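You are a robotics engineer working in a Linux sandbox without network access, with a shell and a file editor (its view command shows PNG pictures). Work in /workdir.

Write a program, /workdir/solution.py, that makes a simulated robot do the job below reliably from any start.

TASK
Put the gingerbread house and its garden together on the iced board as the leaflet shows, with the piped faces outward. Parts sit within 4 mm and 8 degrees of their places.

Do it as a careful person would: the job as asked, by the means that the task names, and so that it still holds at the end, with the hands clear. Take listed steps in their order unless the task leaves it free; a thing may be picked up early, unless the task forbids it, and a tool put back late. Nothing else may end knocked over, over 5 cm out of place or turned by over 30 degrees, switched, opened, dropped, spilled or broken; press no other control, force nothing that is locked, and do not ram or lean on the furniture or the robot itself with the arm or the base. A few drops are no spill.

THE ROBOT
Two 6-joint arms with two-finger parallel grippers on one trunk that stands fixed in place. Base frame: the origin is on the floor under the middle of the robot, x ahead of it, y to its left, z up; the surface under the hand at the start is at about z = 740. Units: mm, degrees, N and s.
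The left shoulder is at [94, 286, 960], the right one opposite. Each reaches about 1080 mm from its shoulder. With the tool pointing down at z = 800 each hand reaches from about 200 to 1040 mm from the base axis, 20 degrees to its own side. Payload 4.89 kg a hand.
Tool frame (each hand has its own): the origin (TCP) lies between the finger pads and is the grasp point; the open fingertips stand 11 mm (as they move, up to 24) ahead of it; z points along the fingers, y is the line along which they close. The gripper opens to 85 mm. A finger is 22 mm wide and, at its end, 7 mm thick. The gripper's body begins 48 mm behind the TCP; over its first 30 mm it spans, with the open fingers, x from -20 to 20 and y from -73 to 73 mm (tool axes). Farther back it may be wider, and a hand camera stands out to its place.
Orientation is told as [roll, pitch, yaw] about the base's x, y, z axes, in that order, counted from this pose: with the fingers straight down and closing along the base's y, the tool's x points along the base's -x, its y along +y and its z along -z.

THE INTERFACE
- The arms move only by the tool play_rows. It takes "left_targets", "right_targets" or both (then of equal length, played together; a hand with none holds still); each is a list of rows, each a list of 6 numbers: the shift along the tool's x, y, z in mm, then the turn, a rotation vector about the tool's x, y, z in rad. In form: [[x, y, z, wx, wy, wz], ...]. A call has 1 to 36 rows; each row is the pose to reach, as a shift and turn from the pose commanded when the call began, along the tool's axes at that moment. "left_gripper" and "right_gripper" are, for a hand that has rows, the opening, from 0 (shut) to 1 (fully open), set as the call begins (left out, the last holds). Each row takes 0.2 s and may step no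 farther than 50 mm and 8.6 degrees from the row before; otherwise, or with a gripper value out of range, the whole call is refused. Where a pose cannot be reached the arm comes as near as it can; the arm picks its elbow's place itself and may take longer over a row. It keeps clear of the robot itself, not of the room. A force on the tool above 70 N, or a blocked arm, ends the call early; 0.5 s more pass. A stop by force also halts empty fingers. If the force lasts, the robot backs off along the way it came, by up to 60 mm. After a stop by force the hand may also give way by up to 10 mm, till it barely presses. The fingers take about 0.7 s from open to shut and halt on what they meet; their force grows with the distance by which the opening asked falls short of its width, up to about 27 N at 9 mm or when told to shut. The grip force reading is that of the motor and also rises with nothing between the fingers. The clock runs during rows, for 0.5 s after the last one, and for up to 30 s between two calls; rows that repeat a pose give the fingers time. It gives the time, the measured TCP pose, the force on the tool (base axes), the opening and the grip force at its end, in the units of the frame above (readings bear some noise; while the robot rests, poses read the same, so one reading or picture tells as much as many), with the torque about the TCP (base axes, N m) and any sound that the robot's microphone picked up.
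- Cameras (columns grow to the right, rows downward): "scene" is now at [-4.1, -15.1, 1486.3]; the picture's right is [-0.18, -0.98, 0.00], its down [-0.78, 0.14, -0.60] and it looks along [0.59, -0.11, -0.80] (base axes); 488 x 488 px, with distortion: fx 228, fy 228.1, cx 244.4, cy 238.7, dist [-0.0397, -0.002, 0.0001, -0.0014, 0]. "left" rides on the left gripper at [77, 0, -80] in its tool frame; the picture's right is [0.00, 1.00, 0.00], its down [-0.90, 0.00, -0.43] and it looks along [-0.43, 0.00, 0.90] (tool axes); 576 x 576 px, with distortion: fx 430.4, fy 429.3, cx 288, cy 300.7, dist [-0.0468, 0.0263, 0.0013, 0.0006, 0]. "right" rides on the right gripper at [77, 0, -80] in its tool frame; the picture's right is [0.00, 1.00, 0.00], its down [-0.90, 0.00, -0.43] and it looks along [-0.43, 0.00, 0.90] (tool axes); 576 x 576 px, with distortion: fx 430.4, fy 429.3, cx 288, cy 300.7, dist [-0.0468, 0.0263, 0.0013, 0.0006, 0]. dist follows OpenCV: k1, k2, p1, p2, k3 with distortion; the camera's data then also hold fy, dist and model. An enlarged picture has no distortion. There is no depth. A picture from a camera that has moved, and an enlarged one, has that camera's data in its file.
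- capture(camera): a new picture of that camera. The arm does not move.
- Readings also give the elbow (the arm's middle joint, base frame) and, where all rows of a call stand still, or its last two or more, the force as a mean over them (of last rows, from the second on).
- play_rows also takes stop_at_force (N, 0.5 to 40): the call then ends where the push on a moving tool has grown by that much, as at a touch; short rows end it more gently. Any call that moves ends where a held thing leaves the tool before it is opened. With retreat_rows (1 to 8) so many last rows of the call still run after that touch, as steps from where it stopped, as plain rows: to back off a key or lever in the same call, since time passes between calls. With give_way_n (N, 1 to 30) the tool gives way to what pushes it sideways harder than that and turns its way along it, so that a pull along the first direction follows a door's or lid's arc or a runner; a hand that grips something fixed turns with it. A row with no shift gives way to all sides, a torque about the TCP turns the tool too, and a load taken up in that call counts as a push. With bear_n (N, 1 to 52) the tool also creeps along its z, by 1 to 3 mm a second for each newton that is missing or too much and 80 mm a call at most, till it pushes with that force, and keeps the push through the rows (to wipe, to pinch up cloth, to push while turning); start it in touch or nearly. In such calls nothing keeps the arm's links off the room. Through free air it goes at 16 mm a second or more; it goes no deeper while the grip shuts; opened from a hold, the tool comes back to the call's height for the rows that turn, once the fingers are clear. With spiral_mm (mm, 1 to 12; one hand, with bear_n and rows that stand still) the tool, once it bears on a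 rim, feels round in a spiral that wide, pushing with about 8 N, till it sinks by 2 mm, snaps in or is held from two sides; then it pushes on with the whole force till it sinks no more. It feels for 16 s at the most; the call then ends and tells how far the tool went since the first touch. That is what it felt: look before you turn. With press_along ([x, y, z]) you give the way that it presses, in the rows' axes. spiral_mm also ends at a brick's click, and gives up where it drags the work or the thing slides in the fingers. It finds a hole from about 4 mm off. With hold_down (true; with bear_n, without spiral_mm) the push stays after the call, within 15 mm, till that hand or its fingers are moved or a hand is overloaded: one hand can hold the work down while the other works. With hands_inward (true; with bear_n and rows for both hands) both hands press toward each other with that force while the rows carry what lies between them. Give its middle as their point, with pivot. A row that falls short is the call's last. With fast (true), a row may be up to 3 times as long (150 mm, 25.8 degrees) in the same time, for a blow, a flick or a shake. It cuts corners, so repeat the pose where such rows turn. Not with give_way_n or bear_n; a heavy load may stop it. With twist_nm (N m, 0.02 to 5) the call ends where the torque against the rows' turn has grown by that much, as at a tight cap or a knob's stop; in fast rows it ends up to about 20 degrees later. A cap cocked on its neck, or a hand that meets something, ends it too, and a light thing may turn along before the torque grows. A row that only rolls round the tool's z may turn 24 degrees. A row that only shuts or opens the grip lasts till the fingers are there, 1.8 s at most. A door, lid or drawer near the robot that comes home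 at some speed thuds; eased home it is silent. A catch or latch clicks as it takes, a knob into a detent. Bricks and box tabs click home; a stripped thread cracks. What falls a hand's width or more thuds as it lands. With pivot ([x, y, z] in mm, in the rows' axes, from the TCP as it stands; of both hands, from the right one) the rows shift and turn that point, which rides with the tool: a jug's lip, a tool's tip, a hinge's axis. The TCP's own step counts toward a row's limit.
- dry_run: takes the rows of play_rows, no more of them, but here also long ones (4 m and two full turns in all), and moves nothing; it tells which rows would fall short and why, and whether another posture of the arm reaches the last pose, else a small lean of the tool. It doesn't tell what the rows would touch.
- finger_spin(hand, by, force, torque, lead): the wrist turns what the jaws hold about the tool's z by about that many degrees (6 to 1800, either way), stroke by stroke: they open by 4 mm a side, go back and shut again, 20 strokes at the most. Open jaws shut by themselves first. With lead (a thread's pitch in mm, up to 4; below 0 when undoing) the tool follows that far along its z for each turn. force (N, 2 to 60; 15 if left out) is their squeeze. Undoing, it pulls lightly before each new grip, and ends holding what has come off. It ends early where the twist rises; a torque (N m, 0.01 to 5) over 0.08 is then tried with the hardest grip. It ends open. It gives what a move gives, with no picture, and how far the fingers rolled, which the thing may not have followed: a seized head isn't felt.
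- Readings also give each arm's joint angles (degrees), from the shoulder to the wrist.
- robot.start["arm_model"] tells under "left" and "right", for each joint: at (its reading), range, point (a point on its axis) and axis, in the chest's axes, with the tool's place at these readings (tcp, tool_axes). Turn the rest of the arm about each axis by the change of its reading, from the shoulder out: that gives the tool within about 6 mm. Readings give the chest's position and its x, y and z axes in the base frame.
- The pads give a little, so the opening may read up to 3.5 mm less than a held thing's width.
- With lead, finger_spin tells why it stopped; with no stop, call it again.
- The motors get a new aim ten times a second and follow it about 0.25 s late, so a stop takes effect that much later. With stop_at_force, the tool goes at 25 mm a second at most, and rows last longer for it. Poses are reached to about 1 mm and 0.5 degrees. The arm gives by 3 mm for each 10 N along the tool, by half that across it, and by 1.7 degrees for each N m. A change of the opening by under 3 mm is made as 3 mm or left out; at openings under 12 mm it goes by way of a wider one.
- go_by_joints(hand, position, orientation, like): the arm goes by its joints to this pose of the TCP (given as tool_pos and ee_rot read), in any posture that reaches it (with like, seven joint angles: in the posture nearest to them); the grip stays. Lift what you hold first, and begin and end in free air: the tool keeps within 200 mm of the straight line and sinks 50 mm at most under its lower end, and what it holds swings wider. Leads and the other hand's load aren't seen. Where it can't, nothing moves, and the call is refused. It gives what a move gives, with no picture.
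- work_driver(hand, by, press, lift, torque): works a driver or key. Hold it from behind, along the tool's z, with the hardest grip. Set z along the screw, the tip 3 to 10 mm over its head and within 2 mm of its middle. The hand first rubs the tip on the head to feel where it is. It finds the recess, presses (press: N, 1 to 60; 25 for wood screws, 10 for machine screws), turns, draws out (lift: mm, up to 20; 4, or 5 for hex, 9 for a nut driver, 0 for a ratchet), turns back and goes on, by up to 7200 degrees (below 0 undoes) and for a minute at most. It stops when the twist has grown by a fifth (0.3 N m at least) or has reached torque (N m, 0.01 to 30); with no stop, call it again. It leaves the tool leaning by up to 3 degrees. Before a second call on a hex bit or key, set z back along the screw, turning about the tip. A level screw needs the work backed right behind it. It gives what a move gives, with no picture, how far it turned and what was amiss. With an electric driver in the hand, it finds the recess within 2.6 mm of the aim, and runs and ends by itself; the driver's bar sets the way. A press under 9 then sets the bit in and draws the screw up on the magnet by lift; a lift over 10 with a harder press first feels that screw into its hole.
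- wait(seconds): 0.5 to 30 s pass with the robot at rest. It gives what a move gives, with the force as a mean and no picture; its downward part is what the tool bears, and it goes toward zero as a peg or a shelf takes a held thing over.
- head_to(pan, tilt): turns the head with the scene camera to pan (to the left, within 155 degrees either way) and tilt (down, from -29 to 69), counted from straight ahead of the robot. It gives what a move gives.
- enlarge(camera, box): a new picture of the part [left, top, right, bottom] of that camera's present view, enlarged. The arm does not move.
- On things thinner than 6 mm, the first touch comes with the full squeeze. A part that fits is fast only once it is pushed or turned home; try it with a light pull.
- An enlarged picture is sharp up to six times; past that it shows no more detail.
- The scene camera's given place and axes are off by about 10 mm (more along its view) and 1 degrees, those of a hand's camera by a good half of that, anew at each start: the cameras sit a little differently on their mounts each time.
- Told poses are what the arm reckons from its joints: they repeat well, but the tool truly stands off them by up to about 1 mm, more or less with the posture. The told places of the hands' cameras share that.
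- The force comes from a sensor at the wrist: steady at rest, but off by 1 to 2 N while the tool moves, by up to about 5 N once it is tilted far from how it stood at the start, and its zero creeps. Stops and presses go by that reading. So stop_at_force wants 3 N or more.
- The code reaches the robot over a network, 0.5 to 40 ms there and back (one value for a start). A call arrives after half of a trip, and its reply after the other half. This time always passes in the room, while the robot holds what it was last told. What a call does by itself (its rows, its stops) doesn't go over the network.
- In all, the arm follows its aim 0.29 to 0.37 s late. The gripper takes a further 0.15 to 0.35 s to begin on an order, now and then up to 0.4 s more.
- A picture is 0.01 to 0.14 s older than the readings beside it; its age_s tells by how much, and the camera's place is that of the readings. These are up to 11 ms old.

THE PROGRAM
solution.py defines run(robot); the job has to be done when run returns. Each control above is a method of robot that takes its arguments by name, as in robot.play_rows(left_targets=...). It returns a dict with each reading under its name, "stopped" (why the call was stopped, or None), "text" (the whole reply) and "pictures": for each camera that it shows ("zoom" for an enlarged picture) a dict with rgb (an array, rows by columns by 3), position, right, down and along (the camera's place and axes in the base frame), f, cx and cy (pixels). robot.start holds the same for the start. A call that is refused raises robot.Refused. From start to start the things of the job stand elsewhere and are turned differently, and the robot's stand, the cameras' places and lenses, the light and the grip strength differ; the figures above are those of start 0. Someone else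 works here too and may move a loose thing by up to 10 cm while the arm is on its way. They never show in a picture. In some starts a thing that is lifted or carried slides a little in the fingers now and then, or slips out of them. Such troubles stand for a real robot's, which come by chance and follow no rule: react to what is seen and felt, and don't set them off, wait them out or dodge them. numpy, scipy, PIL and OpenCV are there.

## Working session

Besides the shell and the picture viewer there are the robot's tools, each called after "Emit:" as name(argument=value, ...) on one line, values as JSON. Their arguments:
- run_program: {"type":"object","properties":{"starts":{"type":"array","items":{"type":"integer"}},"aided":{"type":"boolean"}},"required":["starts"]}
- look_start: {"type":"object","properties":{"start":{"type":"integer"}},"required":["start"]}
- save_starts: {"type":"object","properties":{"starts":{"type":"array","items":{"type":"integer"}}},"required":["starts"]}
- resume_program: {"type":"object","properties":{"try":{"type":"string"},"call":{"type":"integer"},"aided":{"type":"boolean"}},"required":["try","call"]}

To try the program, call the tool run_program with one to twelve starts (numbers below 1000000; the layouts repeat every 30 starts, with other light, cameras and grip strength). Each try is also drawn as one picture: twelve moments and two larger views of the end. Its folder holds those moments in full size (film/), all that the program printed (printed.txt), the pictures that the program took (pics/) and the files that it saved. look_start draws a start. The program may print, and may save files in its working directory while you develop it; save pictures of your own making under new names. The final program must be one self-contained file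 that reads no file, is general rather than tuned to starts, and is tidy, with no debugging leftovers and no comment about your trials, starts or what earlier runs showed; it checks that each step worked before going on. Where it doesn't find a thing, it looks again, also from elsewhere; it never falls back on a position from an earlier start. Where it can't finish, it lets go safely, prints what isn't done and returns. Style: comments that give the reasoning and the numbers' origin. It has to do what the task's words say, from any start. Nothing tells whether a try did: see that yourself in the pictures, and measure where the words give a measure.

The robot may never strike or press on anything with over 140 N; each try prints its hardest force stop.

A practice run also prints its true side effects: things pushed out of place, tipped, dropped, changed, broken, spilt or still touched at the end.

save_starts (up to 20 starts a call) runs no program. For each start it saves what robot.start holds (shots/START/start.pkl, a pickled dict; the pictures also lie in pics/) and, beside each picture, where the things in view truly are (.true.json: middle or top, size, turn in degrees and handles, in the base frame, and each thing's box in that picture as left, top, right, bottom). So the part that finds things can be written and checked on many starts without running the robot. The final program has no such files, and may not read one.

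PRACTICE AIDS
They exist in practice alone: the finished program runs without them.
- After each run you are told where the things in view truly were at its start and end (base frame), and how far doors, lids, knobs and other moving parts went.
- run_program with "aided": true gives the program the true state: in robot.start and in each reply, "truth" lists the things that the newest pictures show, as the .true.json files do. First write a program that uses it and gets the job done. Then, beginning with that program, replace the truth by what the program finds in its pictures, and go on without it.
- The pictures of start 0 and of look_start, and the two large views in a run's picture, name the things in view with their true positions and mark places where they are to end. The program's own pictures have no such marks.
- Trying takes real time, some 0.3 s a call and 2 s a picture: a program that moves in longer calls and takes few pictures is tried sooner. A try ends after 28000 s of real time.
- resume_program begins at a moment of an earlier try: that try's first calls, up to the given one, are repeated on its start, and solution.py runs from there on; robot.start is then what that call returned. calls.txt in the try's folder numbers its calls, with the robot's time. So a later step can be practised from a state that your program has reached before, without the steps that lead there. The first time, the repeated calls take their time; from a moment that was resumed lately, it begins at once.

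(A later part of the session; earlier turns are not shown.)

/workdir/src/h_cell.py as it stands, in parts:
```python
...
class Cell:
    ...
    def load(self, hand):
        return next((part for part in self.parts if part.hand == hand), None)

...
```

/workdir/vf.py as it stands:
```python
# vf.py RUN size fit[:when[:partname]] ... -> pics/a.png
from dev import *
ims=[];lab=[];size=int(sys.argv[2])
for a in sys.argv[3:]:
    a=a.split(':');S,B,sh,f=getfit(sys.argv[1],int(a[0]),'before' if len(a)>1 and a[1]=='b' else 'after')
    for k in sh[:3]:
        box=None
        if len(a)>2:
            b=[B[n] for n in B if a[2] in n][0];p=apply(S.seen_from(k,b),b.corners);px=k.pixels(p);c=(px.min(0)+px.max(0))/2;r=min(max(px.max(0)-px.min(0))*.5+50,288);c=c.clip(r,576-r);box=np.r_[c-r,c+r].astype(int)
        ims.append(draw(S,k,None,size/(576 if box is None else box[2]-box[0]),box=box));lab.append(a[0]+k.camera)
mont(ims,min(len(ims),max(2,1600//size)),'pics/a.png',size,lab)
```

Emit:
run_program(starts=[6,9,10,11,12,13,14,15,16,17,18,20], aided=true)

```text
start 6: the program ran to its end; ended at 900 s after 560 calls; force stops 0; side effects: none; picture: runs/023_start6/film.png
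truly, at the start (base frame, mm): iced cake board middle [773.0, -176.0, 755.0], turned 85.0 degrees; gingerbread wall middle [911.0, -410.0, 785.0], turned 94.0 degrees; door gable middle [791.0, -418.0, 812.0], turned 94.0 degrees; gingerbread roof middle [756.0, 146.0, 797.0], turned 91.0 degrees; gingerbread wall middle [851.0, -414.0, 785.0], turned 94.0 degrees; window gable middle [732.0, -422.0, 812.0], turned 94.0 degrees; gingerbread roof middle [696.0, 146.0, 797.0], turned 91.0 degrees; tall tree biscuit middle [817.0, 77.0, 794.0], turned 91.0 degrees; short tree biscuit middle [816.0, 217.0, 780.0], turned 91.0 degrees; gingerbread fence middle [816.0, 147.0, 768.0], turned 91.0 degrees; red lollipop middle [1012.0, -18.0, 747.0], turned -148.0 degrees; yellow lollipop middle [986.0, 172.0, 748.0], turned 150.0 degrees; candy stick middle [931.0, 148.0, 765.0], turned 91.0 degrees; leaflet middle [498.0, -65.0, 873.0], turned 79.0 degrees; biscuit rack middle [816.0, 147.0, 752.0], turned 91.0 degrees
truly, at the end (base frame, mm): iced cake board middle [773.0, -176.0, 755.0], turned 85.0 degrees; gingerbread wall middle [747.0, -134.0, 791.0], turned 176.0 degrees; door gable middle [783.0, -178.0, 818.0], turned 85.0 degrees; gingerbread roof middle [746.0, -138.0, 849.0], turned 175.0 degrees; gingerbread wall middle [740.0, -214.0, 791.0], turned -4.0 degrees; window gable middle [702.0, -171.0, 819.0], turned -95.0 degrees; gingerbread roof middle [742.0, -210.0, 849.0], turned -5.0 degrees; tall tree biscuit middle [814.0, -278.0, 800.0], turned 85.0 degrees; short tree biscuit middle [830.0, -83.0, 786.0], turned 85.0 degrees; gingerbread fence middle [856.0, -182.0, 774.0], turned 85.0 degrees; red lollipop middle [848.0, -233.0, 786.0], turned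 -143.0 degrees; yellow lollipop middle [859.0, -128.0, 786.0], turned 37.0 degrees; candy stick middle [744.0, -174.0, 887.0], turned 175.0 degrees
Trying again, as the fence isn't where it was let go.
The house and its garden are together.

start 9: the program ran to its end; ended at 655 s after 381 calls; force stops 0; side effects: none; picture: runs/023_start9/film.png
truly, at the start (base frame, mm): iced cake board middle [834.0, -166.0, 755.0], turned -162.0 degrees; gingerbread wall middle [865.0, -428.0, 785.0], turned 96.0 degrees; door gable middle [746.0, -441.0, 812.0], turned 96.0 degrees; gingerbread roof middle [774.0, 131.0, 797.0], turned 82.0 degrees; gingerbread wall middle [806.0, -435.0, 785.0], turned 96.0 degrees; window gable middle [686.0, -447.0, 812.0], turned 96.0 degrees; gingerbread roof middle [715.0, 139.0, 797.0], turned 82.0 degrees; tall tree biscuit middle [823.0, 53.0, 794.0], turned 82.0 degrees; short tree biscuit middle [843.0, 191.0, 780.0], turned 82.0 degrees; gingerbread fence middle [833.0, 122.0, 768.0], turned 82.0 degrees; red lollipop middle [781.0, 238.0, 754.0], turned -46.0 degrees; yellow lollipop middle [739.0, 91.0, 758.0], turned -11.0 degrees; candy stick middle [947.0, 105.0, 765.0], turned 82.0 degrees; leaflet middle [498.0, -186.0, 873.0], turned 79.0 degrees; biscuit rack middle [833.0, 122.0, 752.0], turned 82.0 degrees
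truly, at the end (base frame, mm): iced cake board middle [834.0, -166.0, 755.0], turned -162.0 degrees; gingerbread wall middle [805.0, -206.0, 791.0], turned -72.0 degrees; door gable middle [830.0, -155.0, 818.0], turned -162.0 degrees; gingerbread roof middle [808.0, -202.0, 849.0], turned -71.0 degrees; gingerbread wall middle [881.0, -181.0, 791.0], turned 108.0 degrees; window gable middle [855.0, -231.0, 818.0], turned 19.0 degrees; gingerbread roof middle [877.0, -181.0, 849.0], turned 109.0 degrees; tall tree biscuit middle [911.0, -86.0, 800.0], turned -162.0 degrees; short tree biscuit middle [725.0, -149.0, 786.0], turned -162.0 degrees; gingerbread fence middle [833.0, 122.0, 768.0], turned 82.0 degrees; red lollipop middle [781.0, 238.0, 754.0], turned -46.0 degrees; yellow lollipop middle [739.0, 91.0, 758.0], turned -11.0 degrees; candy stick middle [843.0, -194.0, 887.0], turned 109.0 degrees
Stopped, as the fence can't be brought to its place.
Not in place: fence, red lollipop, yellow lollipop.

start 10: the program ran to its end; ended at 836 s after 528 calls; force stops 0; side effects: none; picture: runs/023_start10/film.png
truly, at the start (base frame, mm): iced cake board middle [755.0, 112.0, 755.0], turned -129.0 degrees; gingerbread wall middle [893.0, 430.0, 785.0], turned -157.0 degrees; door gable middle [940.0, 319.0, 812.0], turned -157.0 degrees; gingerbread roof middle [576.0, -156.0, 797.0], turned -135.0 degrees; gingerbread wall middle [916.0, 374.0, 785.0], turned -157.0 degrees; window gable middle [963.0, 264.0, 812.0], turned -157.0 degrees; gingerbread roof middle [618.0, -198.0, 797.0], turned -135.0 degrees; tall tree biscuit middle [583.0, -64.0, 794.0], turned -135.0 degrees; short tree biscuit middle [484.0, -163.0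, 780.0], turned -135.0 degrees; gingerbread fence middle [533.0, -113.0, 768.0], turned -135.0 degrees; red lollipop middle [631.0, -238.0, 752.0], turned 75.0 degrees; yellow lollipop middle [509.0, 126.0, 748.0], turned 144.0 degrees; candy stick middle [452.0, -32.0, 765.0], turned -135.0 degrees; biscuit rack middle [533.0, -113.0, 752.0], turned -135.0 degrees
truly, at the end (base frame, mm): iced cake board middle [755.0, 112.0, 755.0], turned -129.0 degrees; gingerbread wall middle [753.0, 62.0, 791.0], turned -39.0 degrees; door gable middle [746.0, 118.0, 818.0], turned -129.0 degrees; gingerbread roof middle [755.0, 65.0, 849.0], turned -39.0 degrees; gingerbread wall middle [803.0, 125.0, 791.0], turned 141.0 degrees; window gable middle [809.0, 68.0, 818.0], turned 51.0 degrees; gingerbread roof middle [801.0, 121.0, 849.0], turned 141.0 degrees; tall tree biscuit middle [778.0, 220.0, 800.0], turned -128.0 degrees; short tree biscuit middle [655.0, 67.0, 786.0], turned -128.0 degrees; gingerbread fence middle [691.0, 163.0, 774.0], turned -129.0 degrees; red lollipop middle [723.0, 203.0, 786.0], turned 39.0 degrees; yellow lollipop middle [662.0, 119.0, 786.0], turned 81.0 degrees; candy stick middle [778.0, 93.0, 887.0], turned -39.0 degrees
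The house and its garden are together.

start 11: the program ran to its end; ended at 1182 s after 717 calls; force stops 0; side effects: none; picture: runs/023_start11/film.png
truly, at the start (base frame, mm): iced cake board middle [786.0, -125.0, 755.0], turned 86.0 degrees; gingerbread wall middle [918.0, -450.0, 785.0], turned 66.0 degrees; door gable middle [808.0, -402.0, 812.0], turned 66.0 degrees; gingerbread roof middle [744.0, 153.0, 797.0], turned 86.0 degrees; gingerbread wall middle [863.0, -426.0, 785.0], turned 66.0 degrees; window gable middle [753.0, -378.0, 812.0], turned 66.0 degrees; gingerbread roof middle [684.0, 157.0, 797.0], turned 86.0 degrees; tall tree biscuit middle [799.0, 79.0, 794.0], turned 86.0 degrees; short tree biscuit middle [809.0, 219.0, 780.0], turned 86.0 degrees; gingerbread fence middle [804.0, 149.0, 768.0], turned 86.0 degrees; red lollipop middle [980.0, 30.0, 748.0], turned 146.0 degrees; yellow lollipop middle [677.0, 47.0, 752.0], turned -10.0 degrees; candy stick middle [919.0, 141.0, 765.0], turned 86.0 degrees; leaflet middle [495.0, -249.0, 873.0], turned 94.0 degrees; biscuit rack middle [804.0, 149.0, 752.0], turned 86.0 degrees; biscuit rack middle [836.0, -414.0, 751.0], turned 66.0 degrees
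truly, at the end (base frame, mm): iced cake board middle [786.0, -125.0, 755.0], turned 86.0 degrees; gingerbread wall middle [759.0, -84.0, 791.0], turned 176.0 degrees; door gable middle [796.0, -127.0, 818.0], turned 85.0 degrees; gingerbread roof middle [759.0, -88.0, 850.0], turned 176.0 degrees; gingerbread wall middle [753.0, -163.0, 791.0], turned -4.0 degrees; window gable middle [715.0, -121.0, 818.0], turned -94.0 degrees; gingerbread roof middle [753.0, -161.0, 849.0], turned -4.0 degrees; tall tree biscuit middle [828.0, -226.0, 800.0], turned 86.0 degrees; short tree biscuit middle [843.0, -32.0, 786.0], turned 87.0 degrees; gingerbread fence middle [868.0, -132.0, 774.0], turned 87.0 degrees; red lollipop middle [860.0, -186.0, 786.0], turned -154.0 degrees; yellow lollipop middle [827.0, -162.0, 764.0], turned -100.0 degrees; candy stick middle [756.0, -124.0, 887.0], turned 176.0 degrees
Trying again, as the fence isn't where it was let go.
Trying again, as the right hand has no clear way.
Trying again, as the yellow lollipop has slipped out.
Trying again, as the yellow lollipop isn't where it was.
Trying again, as the yellow lollipop isn't where it was.
Trying again, as the yellow lollipop isn't where it was.
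Trying again, as the yellow lollipop isn't where it was.
Trying again, as the yellow lollipop isn't where it was.
Trying again, as the yellow lollipop isn't where it was.
Stopped, as the yellow lollipop can't be brought to its place.
Not in place: yellow lollipop.

start 12: the program ran to its end; ended at 918 s after 610 calls; force stops 0; side effects: none; picture: runs/023_start12/film.png
truly, at the start (base frame, mm): iced cake board middle [775.0, -83.0, 755.0], turned 92.0 degrees; gingerbread wall middle [821.0, -353.0, 785.0], turned 102.0 degrees; door gable middle [704.0, -378.0, 812.0], turned 102.0 degrees; gingerbread roof middle [679.0, 240.0, 797.0], turned 88.0 degrees; gingerbread wall middle [763.0, -366.0, 785.0], turned 102.0 degrees; window gable middle [645.0, -390.0, 812.0], turned 102.0 degrees; gingerbread roof middle [619.0, 242.0, 797.0], turned 88.0 degrees; tall tree biscuit middle [736.0, 168.0, 794.0], turned 88.0 degrees; short tree biscuit middle [742.0, 308.0, 780.0], turned 88.0 degrees; gingerbread fence middle [739.0, 238.0, 768.0], turned 88.0 degrees; red lollipop middle [635.0, 135.0, 754.0], turned 112.0 degrees; yellow lollipop middle [803.0, 344.0, 752.0], turned -120.0 degrees; candy stick middle [854.0, 233.0, 765.0], turned 88.0 degrees; leaflet middle [474.0, -189.0, 873.0], turned 84.0 degrees; biscuit rack middle [733.0, -372.0, 751.0], turned 102.0 degrees; biscuit rack middle [739.0, 238.0, 752.0], turned 88.0 degrees
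truly, at the end (base frame, mm): iced cake board middle [773.0, -83.0, 755.0], turned 92.0 degrees; gingerbread wall middle [743.0, -45.0, 791.0], turned -178.0 degrees; door gable middle [784.0, -84.0, 818.0], turned 91.0 degrees; gingerbread roof middle [743.0, -49.0, 849.0], turned -179.0 degrees; gingerbread wall middle [745.0, -125.0, 791.0], turned 2.0 degrees; window gable middle [703.0, -86.0, 818.0], turned -89.0 degrees; gingerbread roof middle [745.0, -121.0, 849.0], turned 1.0 degrees; tall tree biscuit middle [826.0, -180.0, 800.0], turned 92.0 degrees; short tree biscuit middle [820.0, 15.0, 786.0], turned 92.0 degrees; gingerbread fence middle [855.0, -81.0, 774.0], turned 92.0 degrees; red lollipop middle [857.0, -135.0, 786.0], turned -48.0 degrees; yellow lollipop middle [428.0, 221.0, 748.0], turned -149.0 degrees; candy stick middle [743.0, -85.0, 887.0], turned -179.0 degrees
Trying again, as the yellow lollipop doesn't go into its seat.
Trying again, as the yellow lollipop has slid in the fingers.
Stopped, as the yellow lollipop can't be brought to its place.
Not in place: yellow lollipop.

start 13: the program ran to its end; ended at 957 s after 611 calls; force stops 0; side effects: none; picture: runs/023_start13/film.png
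truly, at the start (base frame, mm): iced cake board middle [798.0, -238.0, 755.0], turned -4.0 degrees; gingerbread wall middle [951.0, -515.0, 785.0], turned 77.0 degrees; door gable middle [834.0, -489.0, 812.0], turned 77.0 degrees; gingerbread roof middle [788.0, 43.0, 797.0], turned 96.0 degrees; gingerbread wall middle [893.0, -502.0, 785.0], turned 77.0 degrees; window gable middle [776.0, -475.0, 812.0], turned 77.0 degrees; gingerbread roof middle [729.0, 37.0, 797.0], turned 96.0 degrees; tall tree biscuit middle [855.0, -20.0, 794.0], turned 96.0 degrees; short tree biscuit middle [841.0, 119.0, 780.0], turned 96.0 degrees; red lollipop middle [993.0, -161.0, 748.0], turned -151.0 degrees; yellow lollipop middle [818.0, 192.0, 748.0], turned -93.0 degrees; candy stick middle [962.0, 61.0, 765.0], turned 96.0 degrees; leaflet middle [502.0, -264.0, 873.0], turned 90.0 degrees; biscuit rack middle [848.0, 49.0, 752.0], turned 96.0 degrees
truly, at the end (base frame, mm): iced cake board middle [798.0, -240.0, 755.0], turned -3.0 degrees; gingerbread wall middle [839.0, -211.0, 791.0], turned 87.0 degrees; door gable middle [796.0, -249.0, 818.0], turned -3.0 degrees; gingerbread roof middle [834.0, -212.0, 849.0], turned 87.0 degrees; gingerbread wall middle [759.0, -207.0, 791.0], turned -93.0 degrees; window gable middle [800.0, -169.0, 818.0], turned 177.0 degrees; gingerbread roof middle [762.0, -208.0, 849.0], turned -93.0 degrees; tall tree biscuit middle [696.0, -284.0, 800.0], turned -3.0 degrees; short tree biscuit middle [893.0, -295.0, 786.0], turned -4.0 degrees; gingerbread fence middle [793.0, -321.0, 774.0], turned -3.0 degrees; red lollipop middle [741.0, -319.0, 786.0], turned -69.0 degrees; yellow lollipop middle [848.0, -322.0, 786.0], turned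 -126.0 degrees; candy stick middle [798.0, -208.0, 887.0], turned 87.0 degrees
Trying again, as the right wall or its seat isn't where it should be.
The house and its garden are together.

start 14: the program ran to its end; ended at 842 s after 524 calls; force stops 0; side effects: none; picture: runs/023_start14/film.png
truly, at the start (base frame, mm): iced cake board middle [750.0, -109.0, 755.0], turned 91.0 degrees; gingerbread wall middle [925.0, -393.0, 785.0], turned 87.0 degrees; door gable middle [805.0, -388.0, 812.0], turned 87.0 degrees; gingerbread roof middle [689.0, 152.0, 797.0], turned 93.0 degrees; gingerbread wall middle [865.0, -391.0, 785.0], turned 87.0 degrees; window gable middle [745.0, -385.0, 812.0], turned 87.0 degrees; gingerbread roof middle [629.0, 148.0, 797.0], turned 93.0 degrees; tall tree biscuit middle [753.0, 85.0, 794.0], turned 93.0 degrees; short tree biscuit middle [745.0, 225.0, 780.0], turned 93.0 degrees; gingerbread fence middle [749.0, 155.0, 768.0], turned 93.0 degrees; red lollipop middle [893.0, -18.0, 748.0], turned 68.0 degrees; yellow lollipop middle [807.0, 327.0, 748.0], turned -21.0 degrees; candy stick middle [864.0, 161.0, 765.0], turned 93.0 degrees; leaflet middle [466.0, -23.0, 873.0], turned 89.0 degrees; biscuit rack middle [749.0, 155.0, 752.0], turned 93.0 degrees
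truly, at the end (base frame, mm): iced cake board middle [750.0, -109.0, 755.0], turned 91.0 degrees; gingerbread wall middle [718.0, -69.0, 791.0], turned -179.0 degrees; door gable middle [759.0, -110.0, 818.0], turned 91.0 degrees; gingerbread roof middle [719.0, -74.0, 849.0], turned -179.0 degrees; gingerbread wall middle [720.0, -149.0, 791.0], turned 2.0 degrees; window gable middle [678.0, -111.0, 818.0], turned -89.0 degrees; gingerbread roof middle [721.0, -146.0, 849.0], turned 1.0 degrees; tall tree biscuit middle [802.0, -206.0, 800.0], turned 91.0 degrees; short tree biscuit middle [798.0, -10.0, 786.0], turned 91.0 degrees; gingerbread fence middle [833.0, -108.0, 774.0], turned 91.0 degrees; red lollipop middle [831.0, -161.0, 786.0], turned -144.0 degrees; yellow lollipop middle [830.0, -55.0, 786.0], turned -6.0 degrees; candy stick middle [719.0, -110.0, 887.0], turned -179.0 degrees
The house and its garden are together.

start 15: the program ran to its end; ended at 933 s after 592 calls; force stops 0; side effects: none; picture: runs/023_start15/film.png
truly, at the start (base frame, mm): iced cake board middle [757.0, -214.0, 755.0], turned 86.0 degrees; gingerbread wall middle [859.0, -532.0, 785.0], turned 69.0 degrees; door gable middle [747.0, -489.0, 812.0], turned 69.0 degrees; gingerbread roof middle [693.0, 82.0, 797.0], turned 95.0 degrees; gingerbread wall middle [803.0, -510.0, 785.0], turned 69.0 degrees; window gable middle [691.0, -467.0, 812.0], turned 69.0 degrees; gingerbread roof middle [633.0, 77.0, 797.0], turned 95.0 degrees; tall tree biscuit middle [759.0, 18.0, 794.0], turned 95.0 degrees; short tree biscuit middle [746.0, 157.0, 780.0], turned 95.0 degrees; gingerbread fence middle [752.0, 88.0, 768.0], turned 95.0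 degrees; red lollipop middle [793.0, 154.0, 758.0], turned 108.0 degrees; yellow lollipop middle [615.0, -51.0, 748.0], turned 1.0 degrees; candy stick middle [867.0, 98.0, 765.0], turned 95.0 degrees; leaflet middle [441.0, -278.0, 873.0], turned 87.0 degrees; biscuit rack middle [752.0, 88.0, 752.0], turned 95.0 degrees
truly, at the end (base frame, mm): iced cake board middle [757.0, -214.0, 755.0], turned 86.0 degrees; gingerbread wall middle [729.0, -173.0, 791.0], turned 177.0 degrees; door gable middle [766.0, -216.0, 818.0], turned 86.0 degrees; gingerbread roof middle [729.0, -178.0, 849.0], turned 177.0 degrees; gingerbread wall middle [724.0, -253.0, 791.0], turned -3.0 degrees; window gable middle [685.0, -211.0, 819.0], turned -94.0 degrees; gingerbread roof middle [727.0, -250.0, 849.0], turned -3.0 degrees; tall tree biscuit middle [800.0, -316.0, 800.0], turned 85.0 degrees; short tree biscuit middle [813.0, -120.0, 786.0], turned 87.0 degrees; gingerbread fence middle [838.0, -220.0, 774.0], turned 86.0 degrees; red lollipop middle [833.0, -273.0, 786.0], turned -82.0 degrees; yellow lollipop middle [840.0, -168.0, 786.0], turned -158.0 degrees; candy stick middle [727.0, -214.0, 887.0], turned 177.0 degrees
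Trying again, as the yellow lollipop has slid in the fingers.
Trying again, as the yellow lollipop or its seat isn't where it should be.
The house and its garden are together.

start 16: the program ran to its end; ended at 970 s after 651 calls; force stops 0; side effects: ginger roof1 broken; picture: runs/023_start16/film.png
truly, at the start (base frame, mm): iced cake board middle [764.0, -181.0, 755.0], turned 92.0 degrees; gingerbread wall middle [850.0, -420.0, 785.0], turned 112.0 degrees; door gable middle [739.0, -465.0, 812.0], turned 112.0 degrees; gingerbread roof middle [725.0, 81.0, 797.0], turned 98.0 degrees; gingerbread wall middle [795.0, -442.0, 785.0], turned 112.0 degrees; window gable middle [683.0, -487.0, 812.0], turned 112.0 degrees; gingerbread roof middle [665.0, 72.0, 797.0], turned 98.0 degrees; tall tree biscuit middle [794.0, 20.0, 794.0], turned 98.0 degrees; short tree biscuit middle [774.0, 159.0, 780.0], turned 98.0 degrees; gingerbread fence middle [784.0, 89.0, 768.0], turned 98.0 degrees; red lollipop middle [946.0, -97.0, 748.0], turned -161.0 degrees; yellow lollipop middle [759.0, -9.0, 754.0], turned 1.0 degrees; candy stick middle [898.0, 106.0, 765.0], turned 98.0 degrees; leaflet middle [478.0, -150.0, 873.0], turned 97.0 degrees; biscuit rack middle [784.0, 89.0, 752.0], turned 98.0 degrees; biscuit rack middle [767.0, -453.0, 751.0], turned 112.0 degrees
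truly, at the end (base frame, mm): iced cake board middle [764.0, -181.0, 755.0], turned 92.0 degrees; gingerbread wall middle [732.0, -144.0, 791.0], turned -177.0 degrees; door gable middle [772.0, -182.0, 819.0], turned 91.0 degrees; gingerbread roof middle [727.0, -149.0, 849.0], turned -178.0 degrees; gingerbread wall middle [734.0, -223.0, 791.0], turned 2.0 degrees; window gable middle [693.0, -185.0, 819.0], turned -90.0 degrees; gingerbread roof middle [731.0, -219.0, 849.0], turned 2.0 degrees; tall tree biscuit middle [819.0, -277.0, 800.0], turned 92.0 degrees; short tree biscuit middle [811.0, -82.0, 786.0], turned 92.0 degrees; gingerbread fence middle [847.0, -178.0, 774.0], turned 92.0 degrees; red lollipop middle [848.0, -232.0, 786.0], turned 173.0 degrees; yellow lollipop middle [842.0, -125.0, 786.0], turned 37.0 degrees; candy stick middle [729.0, -184.0, 887.0], turned -178.0 degrees
Trying again, as the yellow lollipop doesn't go into its seat.
Trying again, as the yellow lollipop doesn't go into its seat.
The house and its garden are together.

start 17: the program ran to its end; ended at 1201 s after 700 calls; force stops 0; side effects: none; picture: runs/023_start17/film.png
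truly, at the start (base frame, mm): iced cake board middle [809.0, -134.0, 755.0], turned 88.0 degrees; gingerbread wall middle [893.0, -393.0, 785.0], turned 85.0 degrees; door gable middle [774.0, -383.0, 812.0], turned 85.0 degrees; gingerbread roof middle [713.0, 164.0, 797.0], turned 98.0 degrees; gingerbread wall middle [834.0, -388.0, 785.0], turned 85.0 degrees; window gable middle [714.0, -378.0, 812.0], turned 85.0 degrees; gingerbread roof middle [654.0, 156.0, 797.0], turned 98.0 degrees; tall tree biscuit middle [782.0, 102.0, 794.0], turned 98.0 degrees; short tree biscuit middle [763.0, 241.0, 780.0], turned 98.0 degrees; gingerbread fence middle [772.0, 172.0, 768.0], turned 98.0 degrees; red lollipop middle [912.0, 195.0, 753.0], turned 100.0 degrees; yellow lollipop middle [937.0, 87.0, 748.0], turned 178.0 degrees; candy stick middle [886.0, 187.0, 765.0], turned 98.0 degrees; leaflet middle [443.0, -74.0, 873.0], turned 81.0 degrees; biscuit rack middle [772.0, 172.0, 752.0], turned 98.0 degrees
truly, at the end (base frame, mm): iced cake board middle [808.0, -134.0, 755.0], turned 88.0 degrees; gingerbread wall middle [780.0, -92.0, 791.0], turned 179.0 degrees; door gable middle [817.0, -134.0, 818.0], turned 87.0 degrees; gingerbread roof middle [779.0, -97.0, 849.0], turned 178.0 degrees; gingerbread wall middle [776.0, -172.0, 791.0], turned -1.0 degrees; window gable middle [739.0, -132.0, 818.0], turned -93.0 degrees; gingerbread roof middle [778.0, -169.0, 849.0], turned -2.0 degrees; tall tree biscuit middle [854.0, -233.0, 800.0], turned 88.0 degrees; short tree biscuit middle [861.0, -38.0, 786.0], turned 88.0 degrees; gingerbread fence middle [891.0, -137.0, 774.0], turned 87.0 degrees; red lollipop middle [888.0, -190.0, 786.0], turned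 155.0 degrees; yellow lollipop middle [579.0, 232.0, 748.0], turned 3.0 degrees; candy stick middle [778.0, -133.0, 887.0], turned 178.0 degrees
Trying again, as the fingers met something on their way to the yellow lollipop.
Trying again, as the fingers didn't get the yellow lollipop.
Trying again, as the fingers didn't get the yellow lollipop.
Trying again, as the fingers didn't get the yellow lollipop.
Trying again, as the fingers didn't get the yellow lollipop.
Trying again, as the fingers didn't get the yellow lollipop.
Trying again, as the yellow lollipop has slipped out.
Stopped, as the yellow lollipop can't be brought to its place.
Not in place: yellow lollipop.

start 18: the program ran to its end; ended at 474 s after 215 calls; force stops 0; side effects: none; picture: runs/023_start18/film.png
truly, at the start (base frame, mm): iced cake board middle [688.0, -168.0, 755.0], turned 80.0 degrees; gingerbread wall middle [818.0, -550.0, 785.0], turned 53.0 degrees; door gable middle [723.0, -477.0, 812.0], turned 53.0 degrees; gingerbread roof middle [658.0, 109.0, 797.0], turned 88.0 degrees; gingerbread wall middle [770.0, -513.0, 785.0], turned 53.0 degrees; window gable middle [675.0, -440.0, 812.0], turned 53.0 degrees; gingerbread roof middle [598.0, 111.0, 797.0], turned 88.0 degrees; tall tree biscuit middle [716.0, 38.0, 794.0], turned 88.0 degrees; short tree biscuit middle [720.0, 178.0, 780.0], turned 88.0 degrees; gingerbread fence middle [718.0, 108.0, 768.0], turned 88.0 degrees; red lollipop middle [862.0, -66.0, 748.0], turned -140.0 degrees; yellow lollipop middle [887.0, 170.0, 750.0], turned 115.0 degrees; candy stick middle [832.0, 104.0, 765.0], turned 88.0 degrees; leaflet middle [406.0, -241.0, 873.0], turned 99.0 degrees; biscuit rack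 middle [718.0, 108.0, 752.0], turned 88.0 degrees; biscuit rack middle [746.0, -495.0, 751.0], turned 53.0 degrees
truly, at the end (base frame, mm): iced cake board middle [689.0, -168.0, 755.0], turned 80.0 degrees; gingerbread wall middle [661.0, -310.0, 755.0], turned 112.0 degrees; door gable middle [723.0, -477.0, 812.0], turned 53.0 degrees; gingerbread roof middle [658.0, 109.0, 797.0], turned 88.0 degrees; gingerbread wall middle [770.0, -513.0, 785.0], turned 53.0 degrees; window gable middle [675.0, -440.0, 812.0], turned 53.0 degrees; gingerbread roof middle [598.0, 111.0, 797.0], turned 88.0 degrees; tall tree biscuit middle [716.0, 38.0, 794.0], turned 88.0 degrees; short tree biscuit middle [720.0, 178.0, 780.0], turned 88.0 degrees; gingerbread fence middle [718.0, 108.0, 768.0], turned 88.0 degrees; red lollipop middle [862.0, -66.0, 748.0], turned -140.0 degrees; yellow lollipop middle [887.0, 170.0, 750.0], turned 115.0 degrees; candy stick middle [832.0, 104.0, 765.0], turned 88.0 degrees
Trying again, as the arm stopped: stopped in row 15 (right hand): the held thing left the tool; the commanded pose is now the measured one.
Trying again, as the right wall isn't where it was.
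Trying again, as the right wall isn't where it was.
Trying again, as the right wall isn't where it was.
Trying again, as the right wall isn't where it was.
Trying again, as the right wall isn't where it was.
Trying again, as the right wall isn't where it was.
Trying again, as the right wall isn't where it was.
Stopped, as the right wall can't be brought to its place.
Not in place: right wall, left wall, door gable, window gable, right roof, left roof, candy stick, tall tree, short tree, fence, red lollipop, yellow lollipop.

start 20: the program ran to its end; ended at 886 s after 556 calls; force stops 0; side effects: none; picture: runs/023_start20/film.png
truly, at the start (base frame, mm): iced cake board middle [785.0, -152.0, 755.0], turned 90.0 degrees; gingerbread wall middle [916.0, -476.0, 785.0], turned 84.0 degrees; door gable middle [796.0, -463.0, 812.0], turned 84.0 degrees; gingerbread roof middle [796.0, 114.0, 797.0], turned 90.0 degrees; gingerbread wall middle [856.0, -469.0, 785.0], turned 84.0 degrees; window gable middle [737.0, -457.0, 812.0], turned 84.0 degrees; gingerbread roof middle [736.0, 114.0, 797.0], turned 90.0 degrees; tall tree biscuit middle [856.0, 44.0, 794.0], turned 90.0 degrees; short tree biscuit middle [855.0, 184.0, 780.0], turned 90.0 degrees; red lollipop middle [964.0, -146.0, 748.0], turned 156.0 degrees; yellow lollipop middle [775.0, 274.0, 748.0], turned 20.0 degrees; candy stick middle [971.0, 115.0, 765.0], turned 90.0 degrees; leaflet middle [513.0, -91.0, 873.0], turned 97.0 degrees; biscuit rack middle [826.0, -466.0, 751.0], turned 84.0 degrees; biscuit rack middle [856.0, 114.0, 752.0], turned 90.0 degrees
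truly, at the end (base frame, mm): iced cake board middle [785.0, -152.0, 755.0], turned 90.0 degrees; gingerbread wall middle [756.0, -112.0, 791.0], turned 180.0 degrees; door gable middle [795.0, -153.0, 819.0], turned 89.0 degrees; gingerbread roof middle [756.0, -117.0, 849.0], turned 179.0 degrees; gingerbread wall middle [755.0, -192.0, 791.0], turned 0.0 degrees; window gable middle [715.0, -152.0, 818.0], turned -91.0 degrees; gingerbread roof middle [755.0, -189.0, 849.0], turned -1.0 degrees; tall tree biscuit middle [836.0, -250.0, 800.0], turned 89.0 degrees; short tree biscuit middle [836.0, -54.0, 786.0], turned 89.0 degrees; gingerbread fence middle [867.0, -152.0, 774.0], turned 89.0 degrees; red lollipop middle [866.0, -204.0, 786.0], turned 174.0 degrees; yellow lollipop middle [863.0, -96.0, 786.0], turned 11.0 degrees; candy stick middle [757.0, -153.0, 887.0], turned 179.0 degrees
The house and its garden are together.
```

```bash
cd /workdir; grep -h real runs/023*/log.txt | tr '\n' ' '; echo; awk '/plan call .* right roof/,/plan call .* tall tree/' runs/023_start16/log.txt | cut -c1-200;  grep -n -E "^(take|put|lay|check|search)|MISHAP|STOP|SOUND|idle" runs/023_start16/log.txt | tail -32 | cut -c1-220 | sed 's/the force on the tool changed by as much as was asked; the commanded pose now lies on//'
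```

```text
real 1154s real 1567s real 1344s real 1421s real 1252s real 1339s real 1418s real 1635s real 627s real 1229s real 1256s real 910s 
plan call 174 right roof 
   cost 0.9 moves 1
take call 175 right roof ('right', 'last', 'tilt 0/45')
   fit 27 [66, 67, 68] right roof [ 0.3 -0.2  0.9 -0.3 -0.2  0.3] 0.99; garden rack [-0.3  0.   0.3  0.   0.   0.1] 0.95; max 0.99
   jaws 0 -> 4.4, 35.0 N
   width 3.9 force 34.8
put call 187 right roof ('right', 'last', 'tilt 0/45')
peer call 188 right roof 
   idle at [ 505.  417. 1282.]
   fit 28 [69, 70, 71] right roof [-0.5  3.1  0.8  0.8  0.3 -0.5] 0.82; board [-2.2  0.4 -0.5  0.   0.   0. ] 0.69; max 0.87
   fit 29 [72, 73, 74] right roof [ 0.   0.4  0.  -0.  -0.   0.7] 0.80; board [ 0.3 -0.1 -0.   0.   0.  -0.1] 0.73; max 0.88
   fit 30 [72, 73, 74] right roof [-0.3  0.1 -1.6 -0.1 -0.   0.7] 0.79; max 0.00
check call 204 right roof ('right', 'last', 'tilt 0/45')
   fit 31 [75, 76, 77] right roof [ 0.6  1.7  0.4  0.1 -0.3  0.2] 0.87; board [ 1.7 -0.4 -0.4  0.   0.   0.1] 0.76; max 0.88
   => off [ 0.6  1.7  0.4  0.1 -0.3  0.2] 0.44
plan call 207 left roof 
   cost 3.6 moves 1
take call 208 left roof ('left', 'last', 'tilt 0/25')
   fit 32 [78, 79, 80] left roof [ 0.1 -0.2  1.  -0.3 -0.1 -0.1] 0.98; garden rack [ 0.7  0.2 -0.4  0.   0.  -0.1] 0.91; max 0.98
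   jaws 0 -> 3.9, 36.1 N
   width 3.9 force 35.4
put call 221 left roof ('left', 'last', 'tilt 0/25')
peer call 222 left roof 
   idle at [ 522. -438. 1275.]
   fit 33 [81, 82, 83] left roof [-0.2  0.3  0.2  0.1  0.2  1.5] 0.55; board [ 1.4  1.  -0.7  0.   0.  -0.2] 0.74; max 0.80
   fit 34 [81, 82, 83] left roof [ 0.5  1.1 -0.2  0.2  0.2  0.8] 0.59; max 0.00
   fit 35 [84, 85, 86] left roof [ 0.3  0.4 -0.6  0.3 -0.   0.2] 0.56; board [ 0.1 -0.1 -0.5  0.   0.  -0. ] 0.79; max 0.82
   fit 36 [84, 85, 86] left roof [ 2.8  1.7 -3.   1.  -0.8  0.1] 0.58; max 0.00
check call 238 left roof ('left', 'last', 'tilt 0/25')
   fit 37 [87, 88, 89] left roof [-1.   2.1  0.3  0.1  0.7 -0.8] 0.95; board [-0.2  0.1 -0.6  0.   0.   0.1] 0.76; max 0.95
   => off [-1.   2.1  0.3  0.1  0.7 -0.8] 0.50
plan call 241 candy stick 
   cost 0.9 moves 1
take call 242 candy stick ('left', 'last', 'tilt 14/14')
   fit 38 [90, 91, 92] candy stick [ 0.1  0.2  0.3 -0.  -0.2 -0.1] 0.84; garden rack [-0.2  0.4 -0.4  0.   0.   0.1] 0.95; max 0.95
   jaws 0 -> 9.6, 39.2 N
   width 9.6 force 39.3
put call 254 candy stick ('left', 'last', 'tilt 14/14')
peer call 255 candy stick 
   idle at [ 773. -405. 1111.]
   fit 39 [93, 94, 95] candy stick [ 0.2 -0.  -0.1 -0.   0.2  0.1] 0.81; board [-0.4 -0.4 -0.7  0.   0.   0.2] 0.77; max 0.95
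   fit 40 [96, 97, 98] candy stick [-0.1  0.   0.  -0.   0.   0. ] 0.81; board [-0.1  0.2 -0.5  0.   0.  -0.1] 0.74; max 0.89
check call 272 candy stick ('left', 'last', 'tilt 14/14')
   fit 41 [99, 100, 101] candy stick [ 0.9  0.7  1.   0.   0.  -1.2] 0.95; max 0.95
   => off [ 0.9  0.7  1.   0.   0.  -1.2] 0.38
plan call 276 tall tree 
135:   STOP call 316 stopped in row 6 (right hand):  the row's lin [-0.3, 0.7, 1.4] [-0.4, 0.7, 1.4]
137:   STOP call 317 stopped in row 5 (right hand): it sank and bears again, or is held from two sides; the commanded pose is now the measured one [0.1, 0.7, 0.8] [0.3, 1.2, 0.9]
139:check call 319 tall tree ('right', 'last', 'tilt 14/15')
144:take call 325 short tree ('left', 'last', 'tilt 14/15')
148:put call 339 short tree ('left', 'last', 'tilt 14/15')
150:   idle at [ 649. -157. 1050.]
155:check call 357 short tree ('left', 'last', 'tilt 14/15')
160:take call 361 fence ('left', 'last', 'tilt 37/37')
164:put call 374 fence ('left', 'last', 'tilt 37/37')
166:   idle at [ 517. -423. 1287.]
171:check call 391 fence ('left', 'last', 'tilt 37/37')
176:take call 394 red lollipop ('left', 'spare', 'tilt 39/42')
183:put call 410 red lollipop ('left', 'spare', 'tilt 39/42')
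185:   idle at [ 517. -423. 1287.]
192:check call 431 red lollipop ('left', 'spare', 'tilt 39/42')
197:take call 436 red lollipop ('right', 'last', 'tilt 12/12')
204:put call 452 red lollipop ('right', 'last', 'tilt 12/12')
206:   idle at [ 521.  422. 1296.]
213:check call 473 red lollipop ('right', 'last', 'tilt 12/12')
219:take call 478 yellow lollipop ('left', 'spare', 'tilt 7/22')
224:lay call 491 yellow lollipop ('left', 'spare', 'tilt 7/22')
225:check call 495 yellow lollipop ('left', 'spare', 'tilt 7/22')
230:take call 498 yellow lollipop ('left', 'last', 'tilt 38/48')
237:put call 513 yellow lollipop ('left', 'last', 'tilt 38/48')
239:   idle at [ 860. -233. 1087.]
258:MISHAP call 565 the yellow lollipop doesn't go into its seat
261:put call 568 yellow lollipop ('left', 'last', 'tilt 55/55')
263:   idle at [ 860. -232. 1086.]
282:MISHAP call 621 the yellow lollipop doesn't go into its seat
285:put call 624 yellow lollipop ('left', 'last', 'tilt 56/56')
287:   idle at [ 861. -232. 1088.]
294:check call 645 yellow lollipop ('left', 'last', 'tilt 56/56')
```

```bash
cd /workdir; for s in 6 9 10 11 12 13 14 15 16 17 18 20; do echo -n "$s: "; grep -E "jaws 0" runs/023_start$s/log.txt | awk '{printf "%s%s ", $4, $5}'; echo; done; python3 - <<'E'
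import pickle,glob
last=None
for f in sorted(glob.glob('/workdir/runs/023_start16/s*.pkl')):
    d=pickle.load(open(f,'rb'));t=[{k:v for k,v in x.items() if k not in('box','size','foot_top_z','name')} for x in d['truth'] or [] if 'roof' in x['name']]
    n=int(f[-7:-4])
    if d['camera']=='scene' and 66<n<105: print(n,t)
E
ls runs/023_start16 | grep -v pkl
```

```text
6: 5.9,34.5 5.7,34.1 5.7,34.3 5.7,33.8 5.7,34.6 5.1,34.0 10.0,36.1 5.9,34.3 5.9,34.5 5.1,33.8 
9: 5.2,33.4 5.2,33.2 5.6,35.1 6.0,34.2 5.6,34.8 6.0,34.7 10.0,35.5 6.0,34.2 5.6,34.1 
10: 6.5,23.9 6.0,23.9 6.5,24.5 6.5,24.8 6.0,24.1 6.0,23.9 9.6,24.9 6.8,24.7 6.8,24.7 6.5,24.6 
11: 5.1,29.0 4.8,28.8 4.8,28.3 5.7,29.2 6.3,30.1 6.0,29.8 9.6,31.1 6.0,29.9 6.9,30.7 5.1,28.7 
12: 5.6,24.9 5.6,24.8 6.4,25.3 6.4,25.8 6.0,25.7 6.4,26.4 9.6,26.9 6.8,26.6 6.4,26.4 6.4,26.0 6.4,26.4 
13: 6.0,21.5 6.3,21.8 6.0,22.0 6.3,21.8 6.0,22.4 6.0,21.6 9.9,23.2 6.9,22.9 6.9,22.3 6.9,22.9 6.0,22.1 
14: 5.2,33.0 4.5,32.6 5.9,34.4 5.9,34.5 5.6,33.8 4.9,33.5 9.4,35.6 6.3,35.0 6.3,35.1 5.6,34.3 
15: 5.7,32.0 6.1,32.1 5.7,32.1 5.2,32.0 5.2,31.8 5.2,32.1 9.7,34.5 5.2,31.6 5.7,32.6 6.1,32.2 
16: 5.2,36.2 5.2,36.7 5.2,36.3 4.7,35.9 4.4,35.0 3.9,36.1 9.6,39.2 6.0,37.2 6.0,37.2 4.7,35.9 
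17: 5.6,33.7 5.2,33.9 5.6,34.2 5.6,34.0 4.8,33.4 5.2,33.8 10.0,36.2 5.6,34.1 5.6,34.5 4.8,33.2 
18: 5.2,37.2 
20: 5.5,28.8 5.1,29.0 5.5,28.9 5.5,28.8 5.1,29.0 5.1,29.5 9.7,31.1 6.8,30.5 6.5,29.9 5.5,28.9 
68 [{'centre': [725.0, 81.0, 797.0], 'yaw': 98.0, 'tilt': 0}, {'centre': [665.0, 72.0, 797.0], 'yaw': 98.0, 'tilt': 0}]
71 [{'centre': [734.0, -147.0, 880.0], 'yaw': -178.0, 'tilt': 45}, {'centre': [665.0, 72.0, 797.0], 'yaw': 98.0, 'tilt': 0}]
74 [{'centre': [733.0, -147.0, 863.0], 'yaw': -178.0, 'tilt': 45}, {'centre': [665.0, 72.0, 797.0], 'yaw': 98.0, 'tilt': 0}]
77 [{'centre': [733.0, -146.0, 849.0], 'yaw': -177.0, 'tilt': 45}, {'centre': [665.0, 72.0, 797.0], 'yaw': 98.0, 'tilt': 0}]
80 [{'centre': [733.0, -146.0, 849.0], 'yaw': -177.0, 'tilt': 45}, {'centre': [665.0, 72.0, 797.0], 'yaw': 98.0, 'tilt': 0}]
83 [{'centre': [733.0, -146.0, 849.0], 'yaw': -177.0, 'tilt': 45}, {'centre': [737.0, -234.0, 889.0], 'yaw': 2.0, 'tilt': 25}]
86 [{'centre': [733.0, -146.0, 849.0], 'yaw': -177.0, 'tilt': 45}, {'centre': [736.0, -232.0, 871.0], 'yaw': 1.0, 'tilt': 25}]
89 [{'centre': [733.0, -148.0, 849.0], 'yaw': -179.0, 'tilt': 45}, {'centre': [735.0, -219.0, 849.0], 'yaw': 1.0, 'tilt': 45}]
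92 [{'centre': [733.0, -148.0, 849.0], 'yaw': -179.0, 'tilt': 45}, {'centre': [735.0, -219.0, 849.0], 'yaw': 1.0, 'tilt': 45}]
95 [{'centre': [733.0, -148.0, 849.0], 'yaw': -179.0, 'tilt': 45}, {'centre': [735.0, -219.0, 849.0], 'yaw': 1.0, 'tilt': 45}]
98 [{'centre': [733.0, -148.0, 849.0], 'yaw': -179.0, 'tilt': 45}, {'centre': [735.0, -219.0, 849.0], 'yaw': 1.0, 'tilt': 45}]
101 [{'centre': [733.0, -148.0, 849.0], 'yaw': -179.0, 'tilt': 45}, {'centre': [735.0, -219.0, 849.0], 'yaw': 1.0, 'tilt': 45}]
104 [{'centre': [733.0, -148.0, 849.0], 'yaw': -179.0, 'tilt': 45}, {'centre': [735.0, -219.0, 849.0], 'yaw': 1.0, 'tilt': 45}]
calls.txt
film
film.png
log.txt
pics
printed.txt
solution.py
```

```bash
cd /workdir; export OMP_NUM_THREADS=1 OPENBLAS_NUM_THREADS=1; python3 vf.py 023_start16 530 28 33 36
```

```text
(no output)
```

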